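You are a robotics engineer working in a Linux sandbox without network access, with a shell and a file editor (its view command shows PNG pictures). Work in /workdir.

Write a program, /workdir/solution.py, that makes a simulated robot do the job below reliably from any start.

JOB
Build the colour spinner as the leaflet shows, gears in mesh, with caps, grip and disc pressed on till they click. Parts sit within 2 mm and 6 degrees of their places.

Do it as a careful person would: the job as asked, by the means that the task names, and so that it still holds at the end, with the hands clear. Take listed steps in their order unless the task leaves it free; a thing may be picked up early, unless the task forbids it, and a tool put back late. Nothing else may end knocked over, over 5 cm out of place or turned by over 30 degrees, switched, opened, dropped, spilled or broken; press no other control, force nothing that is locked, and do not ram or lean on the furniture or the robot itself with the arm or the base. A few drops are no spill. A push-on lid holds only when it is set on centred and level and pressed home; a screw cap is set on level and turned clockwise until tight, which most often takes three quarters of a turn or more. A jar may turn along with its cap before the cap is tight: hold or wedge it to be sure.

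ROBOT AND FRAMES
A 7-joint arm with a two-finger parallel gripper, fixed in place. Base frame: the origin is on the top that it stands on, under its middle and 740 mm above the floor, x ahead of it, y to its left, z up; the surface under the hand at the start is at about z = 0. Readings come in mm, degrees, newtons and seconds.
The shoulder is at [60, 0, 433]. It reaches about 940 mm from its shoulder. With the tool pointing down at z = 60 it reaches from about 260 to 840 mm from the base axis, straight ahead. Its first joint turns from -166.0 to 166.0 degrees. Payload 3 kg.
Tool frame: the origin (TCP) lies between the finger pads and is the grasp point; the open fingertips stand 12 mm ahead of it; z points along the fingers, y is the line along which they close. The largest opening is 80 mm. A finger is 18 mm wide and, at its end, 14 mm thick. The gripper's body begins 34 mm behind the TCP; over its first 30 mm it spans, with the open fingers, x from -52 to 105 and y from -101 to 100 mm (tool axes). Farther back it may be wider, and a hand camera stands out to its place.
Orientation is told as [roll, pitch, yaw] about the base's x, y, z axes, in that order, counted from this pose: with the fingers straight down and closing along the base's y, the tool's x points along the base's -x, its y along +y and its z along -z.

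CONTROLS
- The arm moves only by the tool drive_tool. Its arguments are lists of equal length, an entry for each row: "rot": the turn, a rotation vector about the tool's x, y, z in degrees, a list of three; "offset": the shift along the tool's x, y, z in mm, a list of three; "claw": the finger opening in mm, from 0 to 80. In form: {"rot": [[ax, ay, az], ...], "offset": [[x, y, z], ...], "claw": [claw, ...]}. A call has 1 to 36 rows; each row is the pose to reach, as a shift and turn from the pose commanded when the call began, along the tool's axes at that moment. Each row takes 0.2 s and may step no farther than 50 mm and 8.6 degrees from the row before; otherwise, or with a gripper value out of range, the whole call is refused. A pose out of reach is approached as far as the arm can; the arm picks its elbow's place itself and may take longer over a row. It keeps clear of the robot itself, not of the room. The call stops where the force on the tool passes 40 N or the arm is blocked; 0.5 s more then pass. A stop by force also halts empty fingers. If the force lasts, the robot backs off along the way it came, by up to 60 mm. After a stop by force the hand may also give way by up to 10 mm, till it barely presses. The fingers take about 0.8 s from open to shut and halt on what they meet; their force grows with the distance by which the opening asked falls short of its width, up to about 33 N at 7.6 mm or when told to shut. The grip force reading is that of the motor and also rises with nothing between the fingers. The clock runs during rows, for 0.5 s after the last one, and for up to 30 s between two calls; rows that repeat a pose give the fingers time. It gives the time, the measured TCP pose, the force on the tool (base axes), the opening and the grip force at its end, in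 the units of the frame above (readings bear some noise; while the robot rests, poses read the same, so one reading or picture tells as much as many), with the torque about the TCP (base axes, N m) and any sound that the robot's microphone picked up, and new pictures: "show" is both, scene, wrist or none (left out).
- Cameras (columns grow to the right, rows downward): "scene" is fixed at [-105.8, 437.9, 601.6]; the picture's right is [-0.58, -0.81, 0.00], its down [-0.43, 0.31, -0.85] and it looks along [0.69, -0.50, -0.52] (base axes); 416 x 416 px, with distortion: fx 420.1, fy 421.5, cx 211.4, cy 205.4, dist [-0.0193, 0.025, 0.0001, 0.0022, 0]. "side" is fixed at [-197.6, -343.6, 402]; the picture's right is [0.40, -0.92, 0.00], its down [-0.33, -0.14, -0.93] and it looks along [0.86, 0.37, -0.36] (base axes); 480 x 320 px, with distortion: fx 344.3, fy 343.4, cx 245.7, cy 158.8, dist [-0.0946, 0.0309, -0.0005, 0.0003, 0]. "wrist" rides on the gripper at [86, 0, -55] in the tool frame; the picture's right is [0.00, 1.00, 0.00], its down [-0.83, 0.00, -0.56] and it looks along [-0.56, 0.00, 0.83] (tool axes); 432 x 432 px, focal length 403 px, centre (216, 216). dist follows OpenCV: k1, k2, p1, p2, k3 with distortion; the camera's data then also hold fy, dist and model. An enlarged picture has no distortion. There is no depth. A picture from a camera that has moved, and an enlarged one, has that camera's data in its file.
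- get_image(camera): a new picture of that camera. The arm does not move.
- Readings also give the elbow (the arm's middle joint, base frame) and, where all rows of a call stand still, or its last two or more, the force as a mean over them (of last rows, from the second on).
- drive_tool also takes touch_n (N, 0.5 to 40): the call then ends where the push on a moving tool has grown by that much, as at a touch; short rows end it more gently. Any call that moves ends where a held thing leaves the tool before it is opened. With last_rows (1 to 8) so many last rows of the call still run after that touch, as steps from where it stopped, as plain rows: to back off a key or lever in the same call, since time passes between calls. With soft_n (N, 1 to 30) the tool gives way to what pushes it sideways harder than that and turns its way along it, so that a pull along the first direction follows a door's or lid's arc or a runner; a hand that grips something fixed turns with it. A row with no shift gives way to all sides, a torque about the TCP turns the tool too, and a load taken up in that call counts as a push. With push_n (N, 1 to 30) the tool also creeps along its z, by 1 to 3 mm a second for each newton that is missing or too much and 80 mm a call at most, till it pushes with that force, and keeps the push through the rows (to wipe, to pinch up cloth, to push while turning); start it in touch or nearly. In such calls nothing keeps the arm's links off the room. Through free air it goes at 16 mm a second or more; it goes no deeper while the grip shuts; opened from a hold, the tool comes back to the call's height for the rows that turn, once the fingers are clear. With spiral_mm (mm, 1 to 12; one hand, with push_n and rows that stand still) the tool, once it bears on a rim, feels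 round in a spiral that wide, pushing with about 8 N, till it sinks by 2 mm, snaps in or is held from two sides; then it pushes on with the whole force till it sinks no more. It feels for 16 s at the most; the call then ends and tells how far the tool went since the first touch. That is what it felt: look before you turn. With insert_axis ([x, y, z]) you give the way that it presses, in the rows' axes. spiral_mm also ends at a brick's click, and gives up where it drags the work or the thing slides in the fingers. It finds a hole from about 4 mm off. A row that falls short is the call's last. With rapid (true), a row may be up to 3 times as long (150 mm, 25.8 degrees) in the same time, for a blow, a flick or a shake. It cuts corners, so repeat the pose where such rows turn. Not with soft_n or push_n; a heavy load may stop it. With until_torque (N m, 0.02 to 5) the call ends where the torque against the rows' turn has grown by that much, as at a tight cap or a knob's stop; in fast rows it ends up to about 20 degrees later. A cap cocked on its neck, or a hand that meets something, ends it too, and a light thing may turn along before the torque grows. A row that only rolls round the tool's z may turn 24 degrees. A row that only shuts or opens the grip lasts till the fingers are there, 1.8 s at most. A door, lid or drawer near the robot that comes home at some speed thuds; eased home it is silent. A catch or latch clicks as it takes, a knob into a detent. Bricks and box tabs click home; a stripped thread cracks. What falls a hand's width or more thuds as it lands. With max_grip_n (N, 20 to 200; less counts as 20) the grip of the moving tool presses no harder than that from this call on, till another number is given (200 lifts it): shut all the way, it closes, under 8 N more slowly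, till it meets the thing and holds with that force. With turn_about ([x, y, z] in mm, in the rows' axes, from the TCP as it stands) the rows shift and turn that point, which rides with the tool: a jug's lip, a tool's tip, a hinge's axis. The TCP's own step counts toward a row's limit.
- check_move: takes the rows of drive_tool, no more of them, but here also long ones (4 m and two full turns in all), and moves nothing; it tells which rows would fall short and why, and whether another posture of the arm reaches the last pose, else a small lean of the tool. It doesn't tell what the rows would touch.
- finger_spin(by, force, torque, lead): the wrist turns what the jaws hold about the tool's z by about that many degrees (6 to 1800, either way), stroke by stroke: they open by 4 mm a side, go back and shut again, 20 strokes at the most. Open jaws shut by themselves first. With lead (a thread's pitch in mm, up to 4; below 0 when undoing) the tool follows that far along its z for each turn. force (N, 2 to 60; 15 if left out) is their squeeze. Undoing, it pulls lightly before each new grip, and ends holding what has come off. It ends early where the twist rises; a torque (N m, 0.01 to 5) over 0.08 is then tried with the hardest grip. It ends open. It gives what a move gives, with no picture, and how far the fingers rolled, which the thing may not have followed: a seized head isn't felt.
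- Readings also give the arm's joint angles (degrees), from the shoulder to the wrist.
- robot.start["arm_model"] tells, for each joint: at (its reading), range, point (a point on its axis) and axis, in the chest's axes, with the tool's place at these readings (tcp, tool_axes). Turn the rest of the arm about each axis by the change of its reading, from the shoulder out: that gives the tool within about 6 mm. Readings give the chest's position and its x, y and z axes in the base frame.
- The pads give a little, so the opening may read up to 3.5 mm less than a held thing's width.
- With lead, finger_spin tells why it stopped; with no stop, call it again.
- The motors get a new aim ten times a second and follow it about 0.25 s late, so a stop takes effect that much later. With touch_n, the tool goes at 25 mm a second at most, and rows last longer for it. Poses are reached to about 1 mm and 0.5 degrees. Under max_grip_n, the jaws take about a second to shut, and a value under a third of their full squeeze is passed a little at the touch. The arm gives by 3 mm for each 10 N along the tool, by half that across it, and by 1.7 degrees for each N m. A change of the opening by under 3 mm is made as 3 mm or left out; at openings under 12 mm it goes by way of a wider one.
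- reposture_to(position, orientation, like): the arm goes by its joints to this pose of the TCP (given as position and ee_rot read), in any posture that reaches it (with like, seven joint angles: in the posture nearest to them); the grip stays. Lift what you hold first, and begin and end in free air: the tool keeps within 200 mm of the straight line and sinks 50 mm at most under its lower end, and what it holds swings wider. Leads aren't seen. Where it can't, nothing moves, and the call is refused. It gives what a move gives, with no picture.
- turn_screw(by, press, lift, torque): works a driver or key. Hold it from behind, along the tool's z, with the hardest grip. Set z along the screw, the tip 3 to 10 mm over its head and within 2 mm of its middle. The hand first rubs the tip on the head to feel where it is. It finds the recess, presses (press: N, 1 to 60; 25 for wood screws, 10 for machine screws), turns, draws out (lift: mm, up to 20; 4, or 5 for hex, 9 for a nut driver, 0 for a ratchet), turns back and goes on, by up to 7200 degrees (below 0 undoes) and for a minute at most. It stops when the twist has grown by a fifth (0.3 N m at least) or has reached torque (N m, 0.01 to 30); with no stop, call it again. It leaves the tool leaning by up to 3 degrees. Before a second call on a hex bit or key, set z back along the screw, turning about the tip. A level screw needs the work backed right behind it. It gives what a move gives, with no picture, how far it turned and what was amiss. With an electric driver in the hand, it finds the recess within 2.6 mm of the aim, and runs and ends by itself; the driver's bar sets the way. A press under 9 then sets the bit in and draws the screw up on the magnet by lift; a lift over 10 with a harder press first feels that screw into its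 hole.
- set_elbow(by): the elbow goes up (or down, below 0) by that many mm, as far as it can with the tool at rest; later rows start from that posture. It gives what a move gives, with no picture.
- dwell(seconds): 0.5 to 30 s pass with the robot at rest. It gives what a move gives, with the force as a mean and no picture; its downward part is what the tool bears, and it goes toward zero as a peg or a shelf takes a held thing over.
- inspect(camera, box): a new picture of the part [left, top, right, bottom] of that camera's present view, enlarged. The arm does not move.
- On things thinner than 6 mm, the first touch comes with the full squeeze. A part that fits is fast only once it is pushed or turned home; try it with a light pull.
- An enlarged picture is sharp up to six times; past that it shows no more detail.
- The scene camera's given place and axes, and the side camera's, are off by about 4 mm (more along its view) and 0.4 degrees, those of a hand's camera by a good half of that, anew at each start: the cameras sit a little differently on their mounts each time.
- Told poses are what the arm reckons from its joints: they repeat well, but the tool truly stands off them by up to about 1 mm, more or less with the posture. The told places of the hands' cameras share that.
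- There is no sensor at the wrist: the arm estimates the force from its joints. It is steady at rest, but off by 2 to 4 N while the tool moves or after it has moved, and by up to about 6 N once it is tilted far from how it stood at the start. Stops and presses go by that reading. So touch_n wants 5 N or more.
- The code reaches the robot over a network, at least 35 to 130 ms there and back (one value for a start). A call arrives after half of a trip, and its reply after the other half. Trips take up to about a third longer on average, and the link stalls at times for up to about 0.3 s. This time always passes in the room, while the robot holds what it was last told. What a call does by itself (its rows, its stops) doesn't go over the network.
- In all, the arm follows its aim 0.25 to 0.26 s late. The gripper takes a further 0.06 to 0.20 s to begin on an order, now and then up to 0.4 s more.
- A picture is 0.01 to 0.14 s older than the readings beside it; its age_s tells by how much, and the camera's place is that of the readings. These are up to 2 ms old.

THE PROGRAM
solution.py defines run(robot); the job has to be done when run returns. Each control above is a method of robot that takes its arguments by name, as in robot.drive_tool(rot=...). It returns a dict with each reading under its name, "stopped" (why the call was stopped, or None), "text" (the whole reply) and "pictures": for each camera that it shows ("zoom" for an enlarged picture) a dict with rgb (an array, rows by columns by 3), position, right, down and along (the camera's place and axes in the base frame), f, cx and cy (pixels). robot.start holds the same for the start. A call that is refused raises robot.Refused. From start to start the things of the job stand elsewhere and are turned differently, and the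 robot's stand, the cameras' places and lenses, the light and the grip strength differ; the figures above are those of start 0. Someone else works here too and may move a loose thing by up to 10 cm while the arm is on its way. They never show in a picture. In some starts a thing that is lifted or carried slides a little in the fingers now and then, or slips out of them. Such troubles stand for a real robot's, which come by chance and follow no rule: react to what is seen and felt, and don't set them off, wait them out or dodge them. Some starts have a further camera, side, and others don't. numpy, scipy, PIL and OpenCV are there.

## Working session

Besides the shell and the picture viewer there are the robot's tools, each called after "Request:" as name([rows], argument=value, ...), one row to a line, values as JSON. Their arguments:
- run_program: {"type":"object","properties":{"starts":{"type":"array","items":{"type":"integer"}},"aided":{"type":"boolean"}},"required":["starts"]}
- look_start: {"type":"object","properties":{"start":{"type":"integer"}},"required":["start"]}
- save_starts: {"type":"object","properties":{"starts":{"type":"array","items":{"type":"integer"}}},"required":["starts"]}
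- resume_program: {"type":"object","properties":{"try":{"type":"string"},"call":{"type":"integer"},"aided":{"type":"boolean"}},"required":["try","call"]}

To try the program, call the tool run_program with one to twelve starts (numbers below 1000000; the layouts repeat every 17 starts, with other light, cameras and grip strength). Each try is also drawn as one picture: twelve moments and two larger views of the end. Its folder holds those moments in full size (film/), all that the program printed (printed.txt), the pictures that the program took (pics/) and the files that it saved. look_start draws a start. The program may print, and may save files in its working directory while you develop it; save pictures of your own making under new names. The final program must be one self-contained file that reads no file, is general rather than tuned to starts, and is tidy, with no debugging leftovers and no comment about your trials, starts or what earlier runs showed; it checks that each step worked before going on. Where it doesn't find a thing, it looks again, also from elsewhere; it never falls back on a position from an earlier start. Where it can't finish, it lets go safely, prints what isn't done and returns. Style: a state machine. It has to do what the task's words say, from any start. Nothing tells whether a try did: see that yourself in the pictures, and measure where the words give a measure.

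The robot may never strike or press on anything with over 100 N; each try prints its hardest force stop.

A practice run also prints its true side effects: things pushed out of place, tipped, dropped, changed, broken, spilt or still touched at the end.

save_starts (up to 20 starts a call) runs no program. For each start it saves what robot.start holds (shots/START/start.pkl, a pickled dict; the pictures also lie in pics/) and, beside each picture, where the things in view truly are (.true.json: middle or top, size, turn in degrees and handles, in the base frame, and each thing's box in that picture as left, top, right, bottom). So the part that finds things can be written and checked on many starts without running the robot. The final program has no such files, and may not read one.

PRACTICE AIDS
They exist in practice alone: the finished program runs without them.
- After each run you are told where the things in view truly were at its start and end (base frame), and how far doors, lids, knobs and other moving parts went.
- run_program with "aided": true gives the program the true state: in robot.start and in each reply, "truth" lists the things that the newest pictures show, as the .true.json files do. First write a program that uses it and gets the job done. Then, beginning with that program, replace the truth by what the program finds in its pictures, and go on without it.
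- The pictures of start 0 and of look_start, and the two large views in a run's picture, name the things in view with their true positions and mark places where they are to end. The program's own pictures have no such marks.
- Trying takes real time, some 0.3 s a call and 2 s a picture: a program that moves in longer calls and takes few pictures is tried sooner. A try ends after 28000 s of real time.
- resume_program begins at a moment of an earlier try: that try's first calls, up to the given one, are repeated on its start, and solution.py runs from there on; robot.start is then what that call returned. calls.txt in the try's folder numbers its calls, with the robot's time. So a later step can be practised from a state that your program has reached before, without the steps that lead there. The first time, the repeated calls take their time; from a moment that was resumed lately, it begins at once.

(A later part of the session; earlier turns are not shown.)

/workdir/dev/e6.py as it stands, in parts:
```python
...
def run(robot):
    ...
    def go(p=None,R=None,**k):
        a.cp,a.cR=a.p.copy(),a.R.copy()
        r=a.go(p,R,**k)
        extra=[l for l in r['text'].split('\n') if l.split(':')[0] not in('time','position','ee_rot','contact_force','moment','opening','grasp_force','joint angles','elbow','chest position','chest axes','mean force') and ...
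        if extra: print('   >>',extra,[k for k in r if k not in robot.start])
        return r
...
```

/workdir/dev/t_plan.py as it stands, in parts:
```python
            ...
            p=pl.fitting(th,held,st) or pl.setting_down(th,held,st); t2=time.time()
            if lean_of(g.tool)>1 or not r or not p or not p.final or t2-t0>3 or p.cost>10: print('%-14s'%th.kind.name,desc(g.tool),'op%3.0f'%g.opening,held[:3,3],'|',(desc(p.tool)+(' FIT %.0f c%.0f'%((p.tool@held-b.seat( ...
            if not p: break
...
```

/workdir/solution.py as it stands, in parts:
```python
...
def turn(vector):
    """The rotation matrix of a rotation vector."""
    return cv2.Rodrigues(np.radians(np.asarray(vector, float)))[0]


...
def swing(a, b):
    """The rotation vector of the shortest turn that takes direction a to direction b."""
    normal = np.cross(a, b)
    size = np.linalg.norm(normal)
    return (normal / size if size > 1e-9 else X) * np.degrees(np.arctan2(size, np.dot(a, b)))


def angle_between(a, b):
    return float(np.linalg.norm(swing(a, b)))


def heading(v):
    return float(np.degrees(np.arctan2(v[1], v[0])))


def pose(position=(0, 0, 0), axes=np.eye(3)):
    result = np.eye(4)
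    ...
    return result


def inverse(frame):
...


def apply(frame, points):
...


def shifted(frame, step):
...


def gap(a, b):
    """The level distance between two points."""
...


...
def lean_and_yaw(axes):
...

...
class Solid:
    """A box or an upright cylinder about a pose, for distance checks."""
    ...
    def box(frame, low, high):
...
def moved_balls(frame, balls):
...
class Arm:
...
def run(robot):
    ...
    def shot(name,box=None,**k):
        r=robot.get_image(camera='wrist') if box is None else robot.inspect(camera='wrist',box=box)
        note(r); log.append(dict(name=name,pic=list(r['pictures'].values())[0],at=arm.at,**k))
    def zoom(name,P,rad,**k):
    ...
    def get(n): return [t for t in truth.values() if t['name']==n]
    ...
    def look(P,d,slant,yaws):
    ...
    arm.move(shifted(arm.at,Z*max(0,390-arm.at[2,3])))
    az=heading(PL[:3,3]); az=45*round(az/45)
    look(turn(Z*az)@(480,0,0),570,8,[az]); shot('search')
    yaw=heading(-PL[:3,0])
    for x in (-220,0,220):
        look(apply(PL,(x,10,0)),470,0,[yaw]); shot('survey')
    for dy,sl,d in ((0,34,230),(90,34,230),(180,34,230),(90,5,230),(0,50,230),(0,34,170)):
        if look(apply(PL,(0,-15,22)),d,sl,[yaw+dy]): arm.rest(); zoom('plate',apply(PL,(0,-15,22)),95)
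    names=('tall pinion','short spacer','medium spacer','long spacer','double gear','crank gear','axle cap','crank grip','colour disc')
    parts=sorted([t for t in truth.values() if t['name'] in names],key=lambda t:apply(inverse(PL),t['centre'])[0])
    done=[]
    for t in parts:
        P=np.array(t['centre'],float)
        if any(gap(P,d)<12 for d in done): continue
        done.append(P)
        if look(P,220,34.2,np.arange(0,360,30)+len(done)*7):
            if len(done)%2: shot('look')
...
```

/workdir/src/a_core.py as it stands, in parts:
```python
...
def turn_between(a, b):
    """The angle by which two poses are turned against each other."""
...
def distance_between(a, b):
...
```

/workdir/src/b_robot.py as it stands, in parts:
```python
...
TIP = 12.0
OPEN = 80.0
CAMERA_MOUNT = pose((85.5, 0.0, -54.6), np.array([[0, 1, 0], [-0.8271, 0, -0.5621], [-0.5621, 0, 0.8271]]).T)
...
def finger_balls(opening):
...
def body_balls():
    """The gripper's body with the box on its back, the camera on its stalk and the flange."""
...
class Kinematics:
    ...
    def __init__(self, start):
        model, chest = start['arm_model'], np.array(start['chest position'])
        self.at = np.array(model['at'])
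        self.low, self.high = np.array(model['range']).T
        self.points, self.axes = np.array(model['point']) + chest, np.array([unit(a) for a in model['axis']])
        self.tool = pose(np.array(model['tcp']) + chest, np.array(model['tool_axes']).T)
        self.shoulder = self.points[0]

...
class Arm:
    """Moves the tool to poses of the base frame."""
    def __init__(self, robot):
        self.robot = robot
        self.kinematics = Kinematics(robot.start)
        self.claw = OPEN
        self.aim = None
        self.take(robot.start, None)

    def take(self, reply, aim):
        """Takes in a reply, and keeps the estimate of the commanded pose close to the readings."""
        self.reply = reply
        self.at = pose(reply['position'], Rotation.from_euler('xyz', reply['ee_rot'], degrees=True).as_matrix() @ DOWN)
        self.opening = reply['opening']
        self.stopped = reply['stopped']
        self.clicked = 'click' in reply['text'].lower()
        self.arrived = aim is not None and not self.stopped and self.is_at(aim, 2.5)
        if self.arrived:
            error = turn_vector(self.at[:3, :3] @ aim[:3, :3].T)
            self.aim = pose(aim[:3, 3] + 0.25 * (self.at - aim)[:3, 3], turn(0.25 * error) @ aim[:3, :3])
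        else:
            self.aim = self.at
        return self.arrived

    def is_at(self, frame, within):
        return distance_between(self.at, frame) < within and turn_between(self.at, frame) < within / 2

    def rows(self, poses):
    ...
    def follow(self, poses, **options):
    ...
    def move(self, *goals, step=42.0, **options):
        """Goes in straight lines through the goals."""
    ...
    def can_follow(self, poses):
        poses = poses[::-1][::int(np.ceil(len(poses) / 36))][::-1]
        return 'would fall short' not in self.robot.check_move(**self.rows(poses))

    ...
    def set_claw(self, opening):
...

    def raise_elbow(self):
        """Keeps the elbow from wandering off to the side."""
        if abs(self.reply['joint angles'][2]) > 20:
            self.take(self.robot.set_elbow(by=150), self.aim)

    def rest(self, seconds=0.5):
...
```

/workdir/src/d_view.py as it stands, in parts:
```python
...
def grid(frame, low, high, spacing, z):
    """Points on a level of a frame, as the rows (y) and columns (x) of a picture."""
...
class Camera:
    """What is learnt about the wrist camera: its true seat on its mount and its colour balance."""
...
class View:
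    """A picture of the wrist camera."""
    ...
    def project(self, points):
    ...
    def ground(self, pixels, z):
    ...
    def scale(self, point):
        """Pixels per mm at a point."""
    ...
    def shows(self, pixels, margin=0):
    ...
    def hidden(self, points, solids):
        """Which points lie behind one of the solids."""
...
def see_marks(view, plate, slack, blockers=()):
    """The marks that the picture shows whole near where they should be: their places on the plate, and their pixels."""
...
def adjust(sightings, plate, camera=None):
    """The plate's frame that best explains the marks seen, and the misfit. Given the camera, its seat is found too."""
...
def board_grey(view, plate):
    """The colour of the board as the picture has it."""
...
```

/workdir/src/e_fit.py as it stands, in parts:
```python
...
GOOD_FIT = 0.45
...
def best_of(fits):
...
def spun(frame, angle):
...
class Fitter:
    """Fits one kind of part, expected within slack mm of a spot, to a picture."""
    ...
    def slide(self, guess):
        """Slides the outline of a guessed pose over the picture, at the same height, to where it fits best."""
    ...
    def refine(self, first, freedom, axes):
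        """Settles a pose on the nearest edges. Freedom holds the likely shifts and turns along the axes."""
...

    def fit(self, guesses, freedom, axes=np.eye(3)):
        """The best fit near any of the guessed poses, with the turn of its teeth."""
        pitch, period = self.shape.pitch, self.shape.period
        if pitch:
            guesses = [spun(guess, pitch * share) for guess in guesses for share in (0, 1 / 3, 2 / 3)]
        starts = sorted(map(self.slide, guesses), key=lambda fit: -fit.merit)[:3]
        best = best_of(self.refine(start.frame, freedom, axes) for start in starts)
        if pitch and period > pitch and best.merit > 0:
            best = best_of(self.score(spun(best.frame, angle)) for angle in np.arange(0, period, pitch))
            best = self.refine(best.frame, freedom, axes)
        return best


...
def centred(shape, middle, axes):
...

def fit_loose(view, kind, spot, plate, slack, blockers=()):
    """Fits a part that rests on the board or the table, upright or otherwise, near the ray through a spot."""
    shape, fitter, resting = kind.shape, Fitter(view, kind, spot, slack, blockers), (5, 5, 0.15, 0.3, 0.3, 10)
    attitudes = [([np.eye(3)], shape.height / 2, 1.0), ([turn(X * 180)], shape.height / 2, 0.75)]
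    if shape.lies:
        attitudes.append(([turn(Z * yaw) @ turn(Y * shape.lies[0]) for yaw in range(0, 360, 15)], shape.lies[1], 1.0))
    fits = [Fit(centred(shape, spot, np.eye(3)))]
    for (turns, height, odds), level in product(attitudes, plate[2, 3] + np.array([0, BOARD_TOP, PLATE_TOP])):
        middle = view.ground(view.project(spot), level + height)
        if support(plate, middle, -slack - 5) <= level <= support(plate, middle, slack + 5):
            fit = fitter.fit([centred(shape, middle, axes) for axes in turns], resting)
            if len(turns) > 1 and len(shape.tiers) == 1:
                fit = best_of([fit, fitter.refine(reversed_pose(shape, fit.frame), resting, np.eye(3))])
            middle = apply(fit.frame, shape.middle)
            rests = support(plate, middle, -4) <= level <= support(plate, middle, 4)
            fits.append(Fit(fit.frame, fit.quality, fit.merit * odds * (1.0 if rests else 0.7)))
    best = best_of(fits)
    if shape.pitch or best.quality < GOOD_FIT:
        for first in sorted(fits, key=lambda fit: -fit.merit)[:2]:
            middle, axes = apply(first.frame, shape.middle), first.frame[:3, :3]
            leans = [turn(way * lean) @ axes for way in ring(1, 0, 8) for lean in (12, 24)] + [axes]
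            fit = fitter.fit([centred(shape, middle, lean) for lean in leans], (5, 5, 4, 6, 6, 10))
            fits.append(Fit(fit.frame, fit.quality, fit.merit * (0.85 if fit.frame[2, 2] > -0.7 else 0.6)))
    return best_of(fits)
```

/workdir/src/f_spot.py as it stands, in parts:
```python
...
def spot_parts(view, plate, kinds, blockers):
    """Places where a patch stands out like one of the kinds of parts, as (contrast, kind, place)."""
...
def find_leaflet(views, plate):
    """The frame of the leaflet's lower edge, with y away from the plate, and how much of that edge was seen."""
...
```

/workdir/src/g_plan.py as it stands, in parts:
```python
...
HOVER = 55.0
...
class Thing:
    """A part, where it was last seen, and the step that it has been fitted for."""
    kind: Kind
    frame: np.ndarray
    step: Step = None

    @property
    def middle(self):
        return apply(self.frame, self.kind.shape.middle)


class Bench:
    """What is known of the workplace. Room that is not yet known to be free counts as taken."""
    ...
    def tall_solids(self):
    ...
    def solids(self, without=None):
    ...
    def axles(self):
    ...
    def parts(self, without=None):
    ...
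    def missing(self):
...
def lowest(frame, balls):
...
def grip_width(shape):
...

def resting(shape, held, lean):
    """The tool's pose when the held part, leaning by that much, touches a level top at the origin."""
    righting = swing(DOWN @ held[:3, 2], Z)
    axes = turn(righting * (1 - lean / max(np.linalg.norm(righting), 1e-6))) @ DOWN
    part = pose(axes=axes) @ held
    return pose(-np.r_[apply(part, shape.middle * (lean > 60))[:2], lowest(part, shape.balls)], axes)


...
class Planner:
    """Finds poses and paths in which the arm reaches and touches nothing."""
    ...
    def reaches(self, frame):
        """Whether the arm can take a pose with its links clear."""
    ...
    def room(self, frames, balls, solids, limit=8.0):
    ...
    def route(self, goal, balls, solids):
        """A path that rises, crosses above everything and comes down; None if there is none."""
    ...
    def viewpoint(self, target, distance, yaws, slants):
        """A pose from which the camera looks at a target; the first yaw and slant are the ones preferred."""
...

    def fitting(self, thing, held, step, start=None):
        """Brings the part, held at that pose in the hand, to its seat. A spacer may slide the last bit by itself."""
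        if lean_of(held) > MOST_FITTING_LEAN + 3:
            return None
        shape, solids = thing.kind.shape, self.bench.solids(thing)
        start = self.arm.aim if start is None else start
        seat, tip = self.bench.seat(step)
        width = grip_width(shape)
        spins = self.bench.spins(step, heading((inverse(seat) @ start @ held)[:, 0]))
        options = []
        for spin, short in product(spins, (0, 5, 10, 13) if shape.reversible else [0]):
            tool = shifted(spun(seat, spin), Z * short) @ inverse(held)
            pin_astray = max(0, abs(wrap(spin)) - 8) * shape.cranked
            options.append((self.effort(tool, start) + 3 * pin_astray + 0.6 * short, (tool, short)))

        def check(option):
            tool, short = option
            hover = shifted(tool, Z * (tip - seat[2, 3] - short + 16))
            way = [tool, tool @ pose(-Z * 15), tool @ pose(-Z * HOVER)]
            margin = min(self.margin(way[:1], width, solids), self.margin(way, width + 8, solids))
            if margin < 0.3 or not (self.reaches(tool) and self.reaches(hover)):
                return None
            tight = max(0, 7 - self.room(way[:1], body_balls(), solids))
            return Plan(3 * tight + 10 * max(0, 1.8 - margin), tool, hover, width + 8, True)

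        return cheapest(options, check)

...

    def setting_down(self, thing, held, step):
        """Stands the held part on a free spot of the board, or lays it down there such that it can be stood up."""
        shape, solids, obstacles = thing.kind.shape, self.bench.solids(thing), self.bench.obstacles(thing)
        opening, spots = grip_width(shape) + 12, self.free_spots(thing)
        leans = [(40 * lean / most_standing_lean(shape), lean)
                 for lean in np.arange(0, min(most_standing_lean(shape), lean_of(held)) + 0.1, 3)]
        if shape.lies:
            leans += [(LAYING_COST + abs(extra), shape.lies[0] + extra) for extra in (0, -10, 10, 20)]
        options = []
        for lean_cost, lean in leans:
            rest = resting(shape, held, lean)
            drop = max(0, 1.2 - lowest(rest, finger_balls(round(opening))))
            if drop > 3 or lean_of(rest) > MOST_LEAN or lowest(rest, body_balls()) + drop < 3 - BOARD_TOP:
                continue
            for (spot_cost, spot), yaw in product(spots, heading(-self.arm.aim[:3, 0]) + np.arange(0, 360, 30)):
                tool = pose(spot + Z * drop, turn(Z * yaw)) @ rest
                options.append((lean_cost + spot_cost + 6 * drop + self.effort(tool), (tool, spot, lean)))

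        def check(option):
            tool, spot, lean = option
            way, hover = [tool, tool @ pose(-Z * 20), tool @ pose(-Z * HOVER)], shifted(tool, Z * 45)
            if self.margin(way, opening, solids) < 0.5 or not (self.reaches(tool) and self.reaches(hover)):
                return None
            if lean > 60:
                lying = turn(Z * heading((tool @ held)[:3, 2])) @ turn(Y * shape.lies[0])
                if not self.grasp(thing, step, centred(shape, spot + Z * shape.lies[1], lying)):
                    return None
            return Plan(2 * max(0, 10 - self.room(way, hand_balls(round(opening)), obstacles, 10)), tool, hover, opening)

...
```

```bash
cd /workdir && cat > src/h_eye.py <<'E'


# ---------------------------------------------------------------- looking

class Eye:
    """Takes pictures with the wrist camera and finds the parts in them."""

    def __init__(self, arm, bench):
        self.arm, self.bench, self.camera = arm, bench, Camera()
        self.whole = View(arm.robot.start['pictures']['wrist'], self.camera)
        self.mistakes = []

    def picture(self):
        self.whole = View(self.arm.robot.get_image(camera='wrist')['pictures']['wrist'], self.camera)
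        return self.whole

    def zoom(self, target, radius):
        """An enlarged picture of what lies within a radius of a point."""
        local = apply(inverse(self.arm.at @ CAMERA_MOUNT @ self.camera.seat), target)
        f, size, depth = self.whole.f, self.whole.size, max(local[2], 1)
        half = int(np.clip(f * radius / depth, size.min() / 12, size.min() / 2 - 1))
        column, row = np.clip(size / 2 + f * local[:2] / depth, half, size - half).astype(int).tolist()
        reply = self.arm.robot.inspect(camera='wrist', box=[column - half, row - half, column + half, row + half])
        return View(reply['pictures']['zoom'], self.camera)

    def fingers(self):
        inner = self.arm.opening / 2
        boxes = (((-9, inner + 1, -8), (9, inner + 14, TIP)), ((-11, inner + 8, -34), (11, inner + 27, -6)))
        return [Solid.box(spun(self.arm.at, side), *box) for side in (0, 180) for box in boxes]

    def blockers(self, without=None):
        return self.fingers() + self.bench.tall_solids() + self.bench.axles() + self.bench.parts(without)

    def fit_loose(self, kind, spot, slack, without=None):
        view = self.zoom(spot, kind.shape.size + slack + 2)
        return fit_loose(view, kind, spot, self.bench.plate, slack, self.blockers(without))

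    def scan(self):
        """Notes the missing parts that are in view, each after a close look. Returns the whole picture."""
        bench, view = self.bench, self.picture()
        spots = spot_parts(view, bench.plate, bench.missing(), self.fingers() + bench.tall_solids())
        tries = Counter()
        for _, kind, place in sorted(spots, key=lambda spot: (KINDS.index(spot[1]), -spot[0])):
            known = view.hidden([view.ground(view.project(place), place[2] / 2)], bench.parts())[0]
            mistaken = any(other is kind and gap(place, spot) < 12 for other, spot in self.mistakes)
            whole = view.shows(view.project(place), kind.shape.size * view.scale(place))
            if kind in bench.missing() and whole and not known and not mistaken and tries[kind] < kind.count + 2:
                tries[kind] += 1
                fit = self.fit_loose(kind, place, 6 + 0.35 * kind.shape.height)
                if fit.quality > GOOD_FIT:
                    bench.things.append(Thing(kind, fit.frame))
        return view

    def locate(self, thing):
        """Measures anew the pose of a part near its last place; tells whether it is there."""
        if thing.perched:
            fit = self.fit_upright(thing, 4)
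        else:
            fit = self.fit_loose(thing.kind, thing.middle, 8, thing)
        if fit.quality > GOOD_FIT:
            thing.frame = fit.frame
        return fit.quality > GOOD_FIT

    def fit_upright(self, thing, rise):
        """Fits a part on its axle, where it may sit up to rise mm higher than thought."""
        shape = thing.kind.shape
        view = self.zoom(thing.middle + Z * rise / 2, shape.size + rise / 2 + 5)
        fitter = Fitter(view, thing.kind, thing.middle, 1, self.fingers() + self.bench.parts(thing))
        guesses = [shifted(thing.frame, Z * height) for height in np.arange(-3, rise + 1, 1.5)]
        return fitter.fit(guesses, (0.3, 0.3, 3, 1, 1, 1), slide=False)

    def fit_held(self, thing, held):
        """The pose of the held part in the hand, or None if the picture does not show it."""
        shape = thing.kind.shape
        middle = apply(self.arm.at @ held, shape.middle)
        view = self.zoom(middle, shape.size + 8)
        tool = view.told @ inverse(CAMERA_MOUNT)
        frame, across = tool @ held, tool[:3, 1]
        fitter = Fitter(view, thing.kind, middle, 1, self.fingers())
        pivot = apply(tool, 3 * Z)
        guesses = [pose(pivot, turn(across * pitch)) @ shifted(frame, frame[:3, 2] * slid - pivot)
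                   for pitch in (0, -6, 6, -12, 12, -20, 20) for slid in np.arange(-9, 4, 1.5)]
        fit = fitter.fit(guesses, (1, 0.3, 3, 1, 6, 1), tool[:3, :3], slide=False)
        return inverse(tool) @ fit.frame if fit.quality > GOOD_FIT else None
E
cat > src/i_builder.py <<'E'


# ---------------------------------------------------------------- the job

TOUCH = 12.0
PRESS = 30.0
MOST_VISITS = 12


class State(Enum):
    FIND_PLATE = auto()
    CALIBRATE = auto()
    SURVEY = auto()
    NEXT_STEP = auto()
    SEARCH = auto()
    APPROACH = auto()
    GRASP = auto()
    CARRY = auto()
    SET_DOWN = auto()
    INSERT = auto()
    PRESS = auto()
    VERIFY = auto()
    LOST = auto()
    GIVE_UP = auto()
    FINISH = auto()
    END = auto()


class Builder:
    """The state machine. Each state is a method that returns the next state."""

    def __init__(self, robot):
        self.arm, self.bench = Arm(robot), Bench()
        self.eye, self.planner = Eye(self.arm, self.bench), Planner(self.arm, self.bench)
        self.step = self.thing = self.held = self.plan = self.source = self.last_seen = None
        self.visits = Counter()

    def run(self):
        state = State.FIND_PLATE
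        while state is not State.END:
            self.visits[state] += 1
            if self.visits[state] > MOST_VISITS:
                state = State.GIVE_UP
            state = getattr(self, state.name.lower())()

    # -- moves that several states share

    def travel(self, goal, opening=None):
        """Brings the hand to a pose by a way above the things; tells whether it got there."""
        arm, carried = self.arm, self.thing if self.held is not None else None
        arm.claw = arm.claw if opening is None else opening
        balls = np.vstack([body_balls(), finger_balls(round(arm.opening)), finger_balls(round(max(arm.opening, arm.claw)))])
        if carried:
            balls = np.vstack([balls, moved_balls(self.held, carried.kind.shape.balls)])
        arm.raise_elbow()
        path = self.planner.route(goal, balls, self.bench.solids(carried))
        if path and arm.can_follow(path) and arm.follow(path + [goal]):
            return True
        self.planner.failed.append(goal)
        return False

    def look_at(self, target, distance, yaws, slants):
        for _ in range(3):
            plan = self.planner.viewpoint(target, distance, yaws, slants)
            if not plan:
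                return False
            if self.travel(plan.tool, OPEN):
                return self.arm.rest()
        return False

    def any_yaw(self):
        return heading(-self.arm.aim[:3, 0]) + np.arange(0, 360, 30)

    def holds(self):
        return abs(self.arm.opening + 1 - grip_width(self.thing.kind.shape)) < 3.5

    def let_go(self):
        """Opens the fingers a little and draws them back along their length."""
        arm = self.arm
        self.thing.frame, self.held = arm.at @ self.held, None
        arm.set_claw(self.plan.opening)
        arm.move(arm.aim @ pose(-Z * 14), step=7)
        arm.move(arm.aim @ pose(-Z * (HOVER - 14)))

    def lower(self, goal, force=TOUCH):
        """Goes down to a pose or to a touch; returns the height that is left."""
        self.arm.move(goal, goal, step=4, touch_n=force)
        return self.arm.at[2, 3] - goal[2, 3]

    # -- finding the kit

    def find_plate(self):
        arm, bench = self.arm, self.bench
        bench.plate = None
        if arm.at[2, 3] < 380:
            arm.move(shifted(arm.aim, Z * (390 - arm.aim[2, 3])))
        places = list(product((480, 640), sorted((0, 45, -45, 90, -90), key=lambda azimuth: abs(azimuth - arm.home_azimuth))))
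        radius, azimuth = places[(self.visits[State.FIND_PLATE] - 1) % len(places)]
        if self.look_at(turn(Z * azimuth) @ (radius, 0, 0), 570, [azimuth], (8, 16, 24)):
            view = self.eye.picture()
            score, plate = find_plate(view)
            if score > 0.6:
                bench.plate = plate
                return State.CALIBRATE
        return State.FIND_PLATE

    def calibrate(self):
        """Measures the plate's place and the camera's seat from the marks on the plate, seen from several sides."""
        bench, camera = self.bench, self.eye.camera
        grey = board_grey(self.eye.whole, bench.plate)
        camera.gains = grey[1] / grey
        yaw, sightings = heading(-bench.plate[:3, 0]), []
        for turned, slant, distance in ((0, 34, 230), (0, 50, 230), (90, 34, 230), (90, 5, 230), (180, 34, 230), (180, 34, 170)):
            target = apply(bench.plate, (0, -15, PLATE_TOP))
            if self.look_at(target, distance, yaw + turned + np.array([0, -30, 30]), slant + np.array([0, -10, 10, -20])):
                view = self.eye.zoom(target, 95)
                sightings.append((view, see_marks(view, bench.plate, 10)))
                if sum(len(marks) for _, marks in sightings) >= 2:
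                    bench.plate, _ = adjust(sightings, bench.plate, camera)
        sightings = [(view, see_marks(view, bench.plate, 3, bench.axles())) for view, _ in sightings]
        if sum(len(marks) for _, marks in sightings) >= 12:
            bench.plate, misfit = adjust(sightings, bench.plate, camera)
            if misfit < 0.4:
                return State.SURVEY
        camera.seat = np.eye(4)
        return State.FIND_PLATE

    def survey(self):
        """Finds the leaflet and the parts from above."""
        bench = self.bench
        yaws = heading(-bench.plate[:3, 0]) + np.array([0, 180, 30, 150, -30, 210, 60, 120])
        if self.look_at(apply(bench.plate, (0, 60, 0)), 600, yaws, (0, 10, -10, 20)):
            score, leaflet = find_leaflet([self.eye.picture()], bench.plate)
            bench.leaflet = leaflet if score > 0.5 else None
        for x in (-220, 0, 220):
            if bench.missing() and self.look_at(apply(bench.plate, (x, 10, 0)), 470, yaws, (0, 10, -10, 20)):
                self.eye.scan()
        return State.SEARCH if bench.missing() else State.NEXT_STEP

    def search(self):
        """Looks for the missing parts: first round the place where one was last seen, then at all ground not yet seen."""
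        bench = self.bench
        cells = grid(bench.plate, (-460, -200), (460, 240), 20, 8).reshape(-1, 3)
        cells = cells[np.min([solid.distance(cells) for solid in bench.tall_solids()], axis=0) > 0]
        origin = bench.plate[:3, 3] if self.last_seen is None else self.last_seen
        for slants in ((0, 15, 30, 45), (35, 50, 20)):
            unseen = cells
            while len(unseen) and bench.missing():
                near = np.linalg.norm(unseen[:, None] - unseen, axis=2) < 70
                target = unseen[np.argmax(near.sum(1) * np.exp(-np.linalg.norm(unseen - origin, axis=1) / 120))]
                done = np.linalg.norm(unseen - target, axis=1) < 45
                if self.look_at(target, 340, self.any_yaw(), slants):
                    view = self.eye.scan()
                    done |= view.shows(view.project(unseen), 35) & ~view.hidden(unseen, self.eye.blockers())
                unseen = unseen[~done]
            self.eye.mistakes.clear()
        return State.NEXT_STEP if not self.step or bench.loose(self.step.kind) else State.GIVE_UP

    # -- one step of the leaflet

    def next_step(self):
        done = [thing.step for thing in self.bench.things]
        step = next((step for step in STEPS if step not in done), None)
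        if step is not self.step:
            self.step = step
            self.visits.clear()
            self.planner.failed.clear()
        if not step:
            return State.FINISH
        loose = self.bench.loose(step.kind)
        if not loose:
            return State.SEARCH
        self.thing = min(loose, key=lambda thing: gap(thing.middle, self.bench.plate[:3, 3]))
        return State.APPROACH

    def approach(self):
        """Brings the open hand over the part and measures it from there."""
        thing, plan = self.thing, self.planner.grasp(self.thing, self.step)
        if plan:
            if not (self.travel(plan.hover, plan.opening) and self.arm.rest()):
                return State.APPROACH
        elif not self.look_at(thing.middle, 200, self.any_yaw(), (34, 20, 45, 5)):
            return State.GIVE_UP
        if not self.eye.locate(thing):
            self.eye.mistakes.append((thing.kind, thing.middle))
            return State.LOST
        self.plan = self.planner.grasp(thing, self.step)
        if self.plan and self.arm.is_near(self.plan.hover, 10, 12):
            return State.GRASP
        return State.APPROACH if self.plan or plan else State.GIVE_UP

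    def grasp(self):
        arm, plan = self.arm, self.plan
        arm.claw = plan.opening
        arm.move(plan.hover, plan.hover)
        if not arm.move(plan.tool, plan.tool, step=5, touch_n=8) and not arm.is_near(plan.tool, 2.5, 2):
            self.planner.failed.append(plan.hover)
            arm.move(plan.hover)
            return State.APPROACH
        arm.set_claw(0)
        if not self.holds():
            arm.set_claw(plan.opening)
            arm.move(plan.hover)
            return State.APPROACH
        self.held, self.source = pinched(self.thing.kind.shape, inverse(plan.tool) @ self.thing.frame), plan
        rise = 8
        if self.thing.perched:
            rise += self.bench.seat(self.step)[1] - self.thing.frame[2, 3]
        arm.move(shifted(arm.aim, Z * rise), step=6)
        if arm.arrived:
            arm.move(shifted(plan.hover, Z * rise), step=20)
        self.thing.perched = False
        return State.CARRY

    def placing(self):
        return (self.planner.fitting(self.thing, self.held, self.step)
                or self.planner.setting_down(self.thing, self.held, self.step))

    def carry(self):
        """Brings the part over its place, and measures there how it sits in the fingers."""
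        arm = self.arm
        plan = self.placing()
        if not plan:
            return State.GIVE_UP
        arrived = self.holds() and self.travel(plan.hover) and arm.rest()
        self.thing.frame = arm.at @ self.held
        if not self.holds():
            return State.LOST
        if not arrived:
            return State.CARRY
        held = self.eye.fit_held(self.thing, self.held)
        self.held = self.held if held is None else held
        self.plan = self.placing()
        if not (self.plan and arm.is_near(self.plan.hover, 12, 20)):
            return State.CARRY
        return State.INSERT if self.plan.final else State.SET_DOWN

    def set_down(self):
        """Puts the part on the board, to take it again in a better way."""
        arm, plan, thing = self.arm, self.plan, self.thing
        arm.move(plan.hover, shifted(plan.tool, Z * 14), step=15)
        self.lower(plan.tool, 6)
        if not self.holds():
            return State.LOST
        self.let_go()
        thing.frame = settled(thing.kind.shape, thing.frame)
        return State.APPROACH

    def insert(self):
        """Lowers the part over its axle."""
        arm, plan, step = self.arm, self.plan, self.step
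        seat, tip = self.bench.seat(step)
        arm.move(plan.hover, plan.hover)
        goal = shifted(plan.tool, -Z)
        for attempt in range(5):
            left = self.lower(goal)
            foot = (arm.at @ self.held)[2, 3]
            if not self.holds():
                return State.LOST
            if foot > tip - 2.5:
                arm.press(10, spiral_mm=4)
            elif left < 2.5 or step.clicks:
                break
            elif step.meshes and attempt:
                twist = pose(seat[:3, 3], turn(Z * step.kind.shape.pitch * (-1) ** attempt * 0.35 * attempt)) @ pose(-seat[:3, 3])
                arm.move(shifted(arm.aim, Z * 3), twist @ shifted(arm.aim, Z * 3))
            goal = shifted(arm.at, Z * (goal - arm.at)[2, 3])
        if step.clicks:
            return State.PRESS
        self.let_go()
        return State.VERIFY

    def press(self):
        self.arm.press(PRESS)
        self.arm.move(shifted(self.arm.at, Z * 0.5))
        self.let_go()
        return State.VERIFY

    def verify(self):
        """Looks whether the part sits at its place."""
        thing, (seat, tip) = self.thing, self.bench.seat(self.step)
        thing.frame = spun(seat, heading((inverse(seat) @ thing.frame)[:, 0]))
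        self.arm.rest()
        fit = self.eye.fit_upright(thing, tip - seat[2, 3])
        if fit.quality < GOOD_FIT:
            return State.LOST
        if fit.frame[2, 3] - seat[2, 3] > 1.5:
            thing.frame, thing.perched = fit.frame, True
            return State.APPROACH
        thing.frame, thing.step = spun(seat, heading((inverse(seat) @ fit.frame)[:, 0])), self.step
        return State.NEXT_STEP

    def lost(self):
        self.last_seen, self.held = self.thing.middle * (1, 1, 0), None
        self.bench.things.remove(self.thing)
        return State.SEARCH

    # -- the end

    def give_up(self):
        done = [thing.step for thing in self.bench.things]
        print('Not done:', '; '.join(str(step) for step in STEPS if step not in done))
        return State.FINISH

    def finish(self):
        self.arm.move(shifted(self.arm.aim, Z * 60))
        return State.END


def run(robot):
    Builder(robot).run()
E
python3 - <<'E'
p='src/b_robot.py'; s=open(p).read()
s=s.replace("""        self.take(robot.start, None)
""","""        self.take(robot.start, None)
        self.home_azimuth = heading(self.at[:3, 3])
""")
s=s.replace("self.is_at(aim, 2.5)","self.is_near(aim, 2.5, 1.3)")
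s=s.replace("""    def is_at(self, frame, within):
        return distance_between(self.at, frame) < within and turn_between(self.at, frame) < within / 2
""","""    def is_near(self, frame, distance, angle):
        return distance_between(self.at, frame) < distance and turn_between(self.at, frame) < angle
""")
s=s.replace("""    def raise_elbow(self):""","""    def press(self, force, **options):
        \"\"\"Pushes straight down with a force.\"\"\"
        down = (-self.aim[2, :3]).tolist()
        self.take(self.robot.drive_tool(**self.rows([self.aim] * 10), push_n=force, insert_axis=down, **options), None)

    def raise_elbow(self):""")
open(p,'w').write(s)
p='src/e_fit.py'; s=open(p).read()
s=s.replace("""    def fit(self, guesses, freedom, axes=np.eye(3)):""","""    def fit(self, guesses, freedom, axes=np.eye(3), slide=True):""")
s=s.replace("""        starts = sorted(map(self.slide, guesses), key=lambda fit: -fit.merit)[:3]
        best = best_of(self.refine(start.frame, freedom, axes) for start in starts)""","""        starts = sorted(((self.slide(guess), guess) for guess in guesses), key=lambda start: -start[0].merit)[:3]
        best = best_of(self.refine(fit.frame if slide else guess, freedom, axes) for fit, guess in starts)""")
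open(p,'w').write(s)
p='src/g_plan.py'; s=open(p).read()
s=s.replace("""    step: Step = None

    @property
    def middle""","""    step: Step = None
    perched: bool = False

    @property
    def middle""")
s=s.replace("""def resting(shape""",'''def pinched(shape, held):
    """The pose in the hand that a part takes when the fingers close on it."""
    axis = held[:3, 2]
    axes = turn(swing(axis, axis * (1, 0, 1))) @ held[:3, :3]
    return pose(apply(held, shape.grasp_point) * (1, 0, 1) - axes @ shape.grasp_point, axes)


def settled(shape, frame):
    """The pose in which a part comes to rest when it is let go on a level top."""
    level = lowest(frame, shape.balls)
    if frame[2, 2] > 0.5 or not shape.lies:
        return pose((*frame[:2, 3], level), turn(swing(frame[:3, 2], Z)) @ frame[:3, :3])
    lying = turn(Z * heading(frame[:3, 2])) @ turn(Y * shape.lies[0])
    return centred(shape, np.r_[apply(frame, shape.middle)[:2], level + shape.lies[1]], lying)


def resting(shape''')
s=s.replace("""            if lean > 60:
                lying = turn(Z * heading((tool @ held)[:3, 2])) @ turn(Y * shape.lies[0])
                if not self.grasp(thing, step, centred(shape, spot + Z * shape.lies[1], lying)):
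                    return None
""","""            if lean > 60 and not self.grasp(thing, step, settled(shape, shifted(tool, -Z * drop) @ held)):
                return None
""").replace("tool, spot, lean = option","tool, drop, lean = option").replace("(tool, spot, lean)))","(tool, drop, lean)))")
s=s.replace("def fitting(self, thing, held, step, start=None):","def fitting(self, thing, held, step, start=None):")
s=s.replace("""            margin = min(self.margin(way[:1], width, solids), self.margin(way, width + 8, solids))
            if margin < 0.3 or not (self.reaches(tool) and self.reaches(hover)):
                return None
""","""            margin = self.room(way[:1], finger_balls(round(width)), solids)
            margin = min(margin, self.margin(way, width + 8, solids)) if margin > 0.3 else margin
            if margin < 0.3 or not (self.reaches(tool) and self.reaches(hover)):
                return None
""")
open(p,'w').write(s)
E
cat > dev/tail.py <<'E'


# ---- development only
import pickle, time, traceback
_L=open('log.txt','w'); _VIEWS=[]; _B=[None]
np.set_printoptions(precision=1,suppress=True,linewidth=200)
def log(*a): print(*a,file=_L,flush=True)
def _d(T): return '%s y%.0f p%.0f r%.0f'%(T[:3,3],lean_and_yaw(T[:3,:3])[1],np.degrees(np.arcsin(np.clip(T[2,0],-1,1))),np.degrees(np.arcsin(np.clip(T[2,1],-1,1))))
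def _p(T):
    P=_B[0].bench.plate; F=inverse(P)@T; return '%s tilt%.1f spin%.1f'%(F[:3,3],angle_between(F[:3,2],Z),heading(F[:3,0] if F[2,2]>.7 else F[:3,2]))
class _Robot:
    def __init__(s,r): s.r=r; s.start=r.start; s.Refused=r.Refused; s.n=0; s.truth=[]
    def __getattr__(s,name):
        def call(**k):
            s.n+=1
            try: r=getattr(s.r,name)(**k)
            except s.r.Refused as e: log('   REFUSED',s.n,name,e); raise
            if name=='check_move':
                t=r if isinstance(r,str) else r['text']
                if 'would fall short' in t: log('   CHECK',s.n,t[:300])
                return t
            s.truth=r.get('truth',s.truth)
            if name in('get_image','inspect'): return r
            ex=[l for l in r['text'].split('\n') if l.split(':')[0] not in('time','position','ee_rot','contact_force','moment','opening','grasp_force','joint angles','elbow','chest position','chest axes','mean force') and not l.startswith('joints allow')]
            o={a:b for a,b in k.items() if a not in('rot','offset','claw','insert_axis')}
            if ex or (o and name!='dwell'): log('   #%d'%s.n,name[:5],o,'t%.0f'%r['time'],r['position'],'F',r['contact_force'],'op',r['opening'],' | '.join(e[:170].replace('the force on the tool changed by as much as was asked; the commanded pose now lies on the row\'s line, as far along as the tool got','touch') for e in ex))
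            return r
        return call
def _wrap(cls,name,after):
    f=getattr(cls,name)
    def g(s,*a,**k):
        t=time.process_time(); r=f(s,*a,**k); after(s,r,a,time.process_time()-t); return r
    setattr(cls,name,g)
def _state(s,r,a,t): log('>',r.name,'#%d t%.0f cpu%.0f'%(s.arm.robot.n,s.arm.reply['time'],time.process_time()),s.step if r is State.APPROACH else '')
for _s in State:
    if _s is not State.END: _wrap(Builder,_s.name.lower(),_state)
_wrap(Builder,'travel',lambda s,r,a,t: r or log('   TRAVEL FAILED',_d(a[0]),'at',_d(s.arm.at),s.arm.reply['joint angles']))
_wrap(Planner,'route',lambda s,r,a,t: r or log('   NO ROUTE'))
for _n in('grasp','fitting','setting_down'):
    _wrap(Planner,_n,lambda s,r,a,t,n=_n: len(a)>(2 if n=='grasp' else 3) or log('   plan',n,r and (_d(r.tool)+' c%.0f'%r.cost),'%.1fs'%t))
_zoom=Eye.zoom
def _z(s,*a):
    v=_zoom(s,*a); s.last=v; return v
Eye.zoom=_z
def _keep(s,tag,kind,frame,q,**k):
    v=s.last; n=len(_VIEWS); _VIEWS.append(dict(tag=tag,kind=kind.name,frame=frame,q=q,raw=v.raw.astype(np.uint8),told=v.told,f=v.f,centre=v.centre,at=s.arm.at,opening=s.arm.opening,plate=s.bench.plate,seat=s.camera.seat,gains=s.camera.gains,things=[(t.kind.name,t.frame) for t in s.bench.things],**k))
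    tr=''
    if frame is not None:
        m=apply(frame,kind.shape.middle); c=[np.array(t['centre'])-m for t in s.arm.robot.truth if 'centre' in t and (t['name']==kind.name or t['name']=='double gear' and kind.shape is DOUBLE_GEAR)]
        if c: tr='truth-fit %s'%min(c,key=np.linalg.norm)
    return 'v%d %s %s q%.2f'%(n,tag,kind.name,q),tr
def _a(s,r,a,t): h,tr=_keep(s,'loose',a[0],r.frame,r.quality,spot=a[1],slack=a[2]); log('  ',h,_p(r.frame),tr,'%.1fs'%t)
_wrap(Eye,'fit_loose',_a)
def _b(s,r,a,t): h,tr=_keep(s,'upright',a[0].kind,r.frame,r.quality,guess=a[0].frame,rise=a[1]); log('  ',h,_p(r.frame),tr,'%.1fs'%t)
_wrap(Eye,'fit_upright',_b)
_Q=[None]
_wrap(Fitter,'fit',lambda s,r,a,t:_Q.__setitem__(0,r))
def _c(s,r,a,t):
    h,tr=_keep(s,'held',a[0].kind,_Q[0].frame,_Q[0].quality,guess=a[1]); g=a[0].kind.shape.grasp_point
    log('  ',h,'none' if r is None else 'moved %s turned %s'%(apply(r,g)-apply(a[1],g),swing(a[1][:3,2],r[:3,2])),tr,'%.1fs'%t)
_wrap(Eye,'fit_held',_c)
def run(robot):
    b=_B[0]=Builder(_Robot(robot))
    try: b.run()
    except Exception: traceback.print_exc(limit=-3,file=_L); print('CRASH',traceback.format_exc()[-300:])
    finally:
        _L.flush(); pickle.dump(dict(views=_VIEWS,plate=b.bench.plate,leaflet=b.bench.leaflet),open('views.pkl','wb'))
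E
cat > dev/build.sh <<'E'
#!/bin/bash
cd /workdir; cat src/*.py > solution.py; [ "$1" = final ] || cat dev/tail.py >> solution.py; [ -n "$2" ] && cat $2 >> solution.py; python3 -m py_compile solution.py && rm -rf __pycache__
E
chmod +x dev/build.sh; dev/build.sh; grep -n "can_follow" -A3 src/b_robot.py; python3 -c "import pyflakes" 
```

```text
164:    def can_follow(self, poses):
165-        poses = poses[::-1][::int(np.ceil(len(poses) / 36))][::-1]
166-        return 'would fall short' not in self.robot.check_move(**self.rows(poses))
167-Traceback (most recent call last):
  File "<string>", line 1, in <module>
    import pyflakes
ModuleNotFoundError: No module named 'pyflakes'
```

Request:
run_program(starts=[0], aided=true)

```text
start 0: the program ran to its end; ended at 235 s after 130 calls; force stops 0; side effects: none; picture: runs/011_start0/film.png
truly, at the start (base frame, mm): gear plate middle [495.0, -60.0, 46.0], turned -180.0 degrees; tall pinion middle [465.0, -159.0, 26.0], turned 89.0 degrees; short spacer middle [780.0, 120.0, 5.0], turned 114.0 degrees; medium spacer middle [286.0, 20.0, 22.0], turned -90.0 degrees; long spacer middle [654.0, -10.0, 27.0], turned -87.0 degrees; double gear middle [787.0, -46.0, 22.0], turned 115.0 degrees; double gear middle [235.0, -70.0, 22.0], turned -180.0 degrees; crank gear middle [335.0, -70.0, 25.0], turned -180.0 degrees; axle cap middle [673.0, 107.0, 7.0], turned 12.0 degrees; axle cap middle [489.0, 65.0, 19.0], turned -26.0 degrees; axle cap middle [215.0, -129.0, 7.0], turned -85.0 degrees; crank grip middle [439.0, 59.0, 20.0], turned -178.0 degrees; colour disc middle [605.0, 38.0, 18.0], turned 180.0 degrees; gear project board middle [495.0, -20.0, 10.0], turned 180.0 degrees
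truly, at the end (base frame, mm): gear plate middle [496.0, -61.0, 46.0], turned 179.0 degrees; tall pinion middle [547.0, -62.0, 48.0], turned 91.0 degrees; short spacer middle [513.0, -62.0, 27.0], turned 114.0 degrees; medium spacer middle [286.0, 20.0, 22.0], turned -90.0 degrees; long spacer middle [654.0, -10.0, 27.0], turned -87.0 degrees; double gear middle [787.0, -46.0, 22.0], turned 115.0 degrees; double gear middle [235.0, -70.0, 22.0], turned 180.0 degrees; crank gear middle [335.0, -70.0, 25.0], turned 180.0 degrees; axle cap middle [673.0, 107.0, 7.0], turned 12.0 degrees; axle cap middle [489.0, 65.0, 19.0], turned -27.0 degrees; axle cap middle [215.0, -129.0, 7.0], turned -85.0 degrees; crank grip middle [438.0, 58.0, 20.0], turned -143.0 degrees; colour disc middle [605.0, 38.0, 18.0], turned 180.0 degrees; gear project board middle [495.0, -20.0, 10.0], turned 180.0 degrees; colour spinner leaflet middle [411.0, -306.0, 133.0], turned 176.0 degrees
Not done: short spacer on axle B; blue gear on axle B; medium spacer on axle C; yellow gear on axle C; long spacer on axle D; crank gear on axle D; axle cap on axle B; axle cap on axle C; axle cap on axle D; crank grip on the crank gear; colour disc on the tall pinion
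```

```bash
cd /workdir && cut -c1-260 runs/011_start0/log.txt | head -120
```

```text
> CALIBRATE #5 t4 cpu1 
   #14 set_e {'by': 150} t15 [428.8, -85.6, 140.9] F [1.8, 0.9, -1.2] op 80.1 out of reach, approached as far as the arm can: row 1
   #23 set_e {'by': 150} t24 [495.4, -17.3, 161.7] F [1.6, 0.8, 1.7] op 80.1 out of reach, approached as far as the arm can: row 1
> SURVEY #31 t32 cpu2 
   CHECK 32 would fall short: row 29 (row 29: joint 2, 7 at its end (1 is at the shoulder); short by 4.0 mm and 104.0 degrees; another posture of the arm reaches the last pose)
   TRAVEL FAILED [ 535.2 -120.7  507.2] y-0 p34 r0 at [505.1 -45.3 108.5] y180 p0 r0 [-13.3, 26.4, 4.9, 144.0, -13.1, 9.7, -175.8]
   v0 loose colour disc q0.80 [-109.8  -97.4   12. ] tilt0.1 spin179.7 truth-fit [-0.4  1.4  0.2] 0.2s
   v1 loose blue gear q0.64 [-291.6  -13.4   12. ] tilt0.0 spin-64.7 truth-fit [0.1 2.  0. ] 0.9s
   v2 loose tall pinion q0.40 [-60.5 113.   14.3] tilt102.6 spin-90.0 truth-fit [-90.6 -10.2  16.8] 1.6s
   v3 loose tall pinion q0.00 [-86.7  -0.8  27.1] tilt0.0 spin-179.8 truth-fit [-117.  -99.  -27.] 1.2s
   v4 loose tall pinion q0.00 [-299.2   40.9   17.1] tilt0.0 spin-179.8 truth-fit [-329.4  -56.6  -17. ] 1.1s
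   v5 loose long spacer q0.73 [-158.8  -49.4   12. ] tilt0.2 spin179.5 truth-fit [-0.2  1.6 -0.4] 0.5s
   v6 loose short spacer q0.71 [-284.3 -178.8   -0. ] tilt0.1 spin-177.5 truth-fit [-0.1  2.7 -0.4] 0.7s
   v7 loose crank grip q0.48 [-15.3   3.3  29.5] tilt90.1 spin-92.6 truth-fit [-72.1 111.6  -9.9] 0.8s
   v8 loose axle cap q0.76 [-178.3 -166.    -0. ] tilt0.0 spin-178.9 truth-fit [-1.1  2.   0.3] 0.6s
   v9 loose crank gear q0.66 [159.6  11.   12. ] tilt0.0 spin-0.2 truth-fit [-0.7  1.   0.1] 1.5s
   v10 loose tall pinion q0.55 [ 29.9 100.2   0. ] tilt0.2 spin-162.9 truth-fit [-0.2  1.5  0.1] 1.0s
   v11 loose medium spacer q0.76 [208.3 -78.8  12. ] tilt0.1 spin-179.8 truth-fit [-1.2  1.1 -0.4] 0.7s
   v12 loose axle cap q0.84 [279.   69.7  -0. ] tilt0.1 spin178.4 truth-fit [-1.1  0.3  0.3] 0.8s
   v13 loose axle cap q0.83 [   5.8 -123.7   12. ] tilt0.1 spin178.7 truth-fit [-0.9  1.8  0.3] 0.7s
   v14 loose yellow gear q0.62 [259.8  12.   12. ] tilt0.2 spin179.9 truth-fit [-0.5  1.7  0.1] 1.5s
> NEXT_STEP #63 t65 cpu17 
> APPROACH #63 t65 cpu17 tall pinion on axle A
   plan grasp [ 465.2 -160.5   39.4] y-100 p-0 r-0 c8 0.9s
   v15 loose tall pinion q0.66 [29.6 99.2  0. ] tilt0.1 spin-162.5 truth-fit [-0.4  0.6  0.1] 1.0s
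   plan grasp [ 465.4 -159.6   39.4] y-100 p-0 r0 c0 0.4s
> GRASP #67 t75 cpu19 
   #69 drive {'touch_n': 8} t81 [464.9, -159.1, 39.0] F [0.1, -0.5, -1.1] op 27.9 
> CARRY #72 t85 cpu19 
   plan fitting [547.  -60.7  61.4] y-100 p-0 r0 c0 0.0s
   v16 held tall pinion q0.55 moved [-0.2  0.  -0.1] turned [0.  1.1 0. ] truth-fit [-0.1  0.1 -0.8] 0.4s
   plan fitting [547.  -60.4  61.3] y-100 p-1 r0 c0 0.0s
> INSERT #76 t88 cpu20 
   #78 drive {'touch_n': 12.0} t91 [547.8, -60.4, 99.7] F [0.1, -0.4, -1.5] op 13.1 stopped in row 8: touch
   #79 drive {'push_n': 10, 'spiral_mm': 4} t100 [548.2, -62.1, 61.7] F [1.8, -0.9, 1.4] op 13.1 the tool went since the first touch: [0.4, -1.8, 0.2] | stopped in row 10: it sank and bears again, or is held from two sides; the commanded pose is now the measur
   #80 drive {'touch_n': 12.0} t101 [548.2, -62.1, 61.3] F [1.3, -2.5, 2.9] op 13.1 
> VERIFY #83 t104 cpu20 
   v17 upright tall pinion q0.62 [-52.7   0.9  23.9] tilt1.5 spin-124.0 truth-fit [ 0.1 -1.  -1.8] 0.4s
> APPROACH #85 t106 cpu20 tall pinion on axle A
   plan grasp [547.8 -60.7  63.3] y-61 p-1 r-0 c3 0.7s
   v18 upright tall pinion q0.64 [-52.3   1.2  23.9] tilt1.3 spin-124.0 truth-fit [ 0.6 -0.7 -1.8] 0.2s
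   plan grasp [547.3 -61.   63.3] y-51 p-1 r-0 c1 0.5s
> GRASP #89 t110 cpu22 
   #91 drive {'touch_n': 8} t115 [547.1, -60.5, 62.9] F [1.9, 2.3, -0.7] op 28.1 
> CARRY #94 t120 cpu22 
   plan fitting [547.  -60.7  61.4] y-51 p-0 r0 c0 0.0s
   v19 held tall pinion q0.59 moved [-0.3  0.1  0.3] turned [-0.5 -0.   0. ] truth-fit [ 0.2 -0.3 -1.9] 0.5s
   plan fitting [546.8 -60.5  61.7] y-51 p0 r-1 c0 0.0s
> INSERT #98 t123 cpu22 
   #100 drive {'touch_n': 12.0} t128 [547.3, -60.6, 62.6] F [2.9, -0.4, -0.4] op 13.3 stopped in row 16: touch
> VERIFY #103 t132 cpu22 
   v20 upright tall pinion q0.59 [-52.2   1.4  23.4] tilt2.7 spin-123.0 truth-fit [ 0.1 -1.  -1.2] 0.4s
> NEXT_STEP #105 t133 cpu23 
> APPROACH #105 t133 cpu23 short spacer on axle B
   plan grasp [780.1 117.3  14.4] y-50 p-0 r-0 c8 5.6s
   v21 loose short spacer q0.67 [-284.1 -180.9   -0. ] tilt0.1 spin-177.4 truth-fit [ 0.   0.6 -0.4] 0.3s
   plan grasp [780.  119.4  14.4] y-50 p0 r-0 c8 5.7s
> GRASP #109 t143 cpu35 
   #111 drive {'touch_n': 8} t154 [780.0, 119.5, 14.0] F [1.5, -1.1, -0.6] op 30.3 
> CARRY #114 t157 cpu35 
   plan fitting [512.5 -60.6  49.4] y-50 p-0 r0 c17 0.4s
   v22 held short spacer q0.71 moved [-0.1  0.2  0.1] turned [-0.3  0.5  0. ] truth-fit [-1.   1.1  0. ] 0.2s
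   plan fitting [512.3 -60.5  49.5] y-50 p-1 r-0 c17 0.4s
> INSERT #118 t162 cpu36 
   #120 drive {'touch_n': 12.0} t167 [514.0, -61.5, 48.4] F [3.4, -2.2, 0.8] op 15.0 
> VERIFY #123 t170 cpu36 
   v23 upright short spacer q0.71 [-17.3  -0.   24.2] tilt1.5 spin-177.5 truth-fit [ 0.6 -1.5 -2.6] 0.4s
> APPROACH #125 t171 cpu36 short spacer on axle B
   plan grasp None 72.5s
   v24 upright short spacer q0.66 [-17.2   0.   24.6] tilt2.6 spin-177.5 truth-fit [ 0.7 -1.5 -3. ] 0.2s
   plan grasp None 72.0s
> GIVE_UP #129 t204 cpu181 
> FINISH #129 t204 cpu181 
> END #130 t235 cpu181 
```

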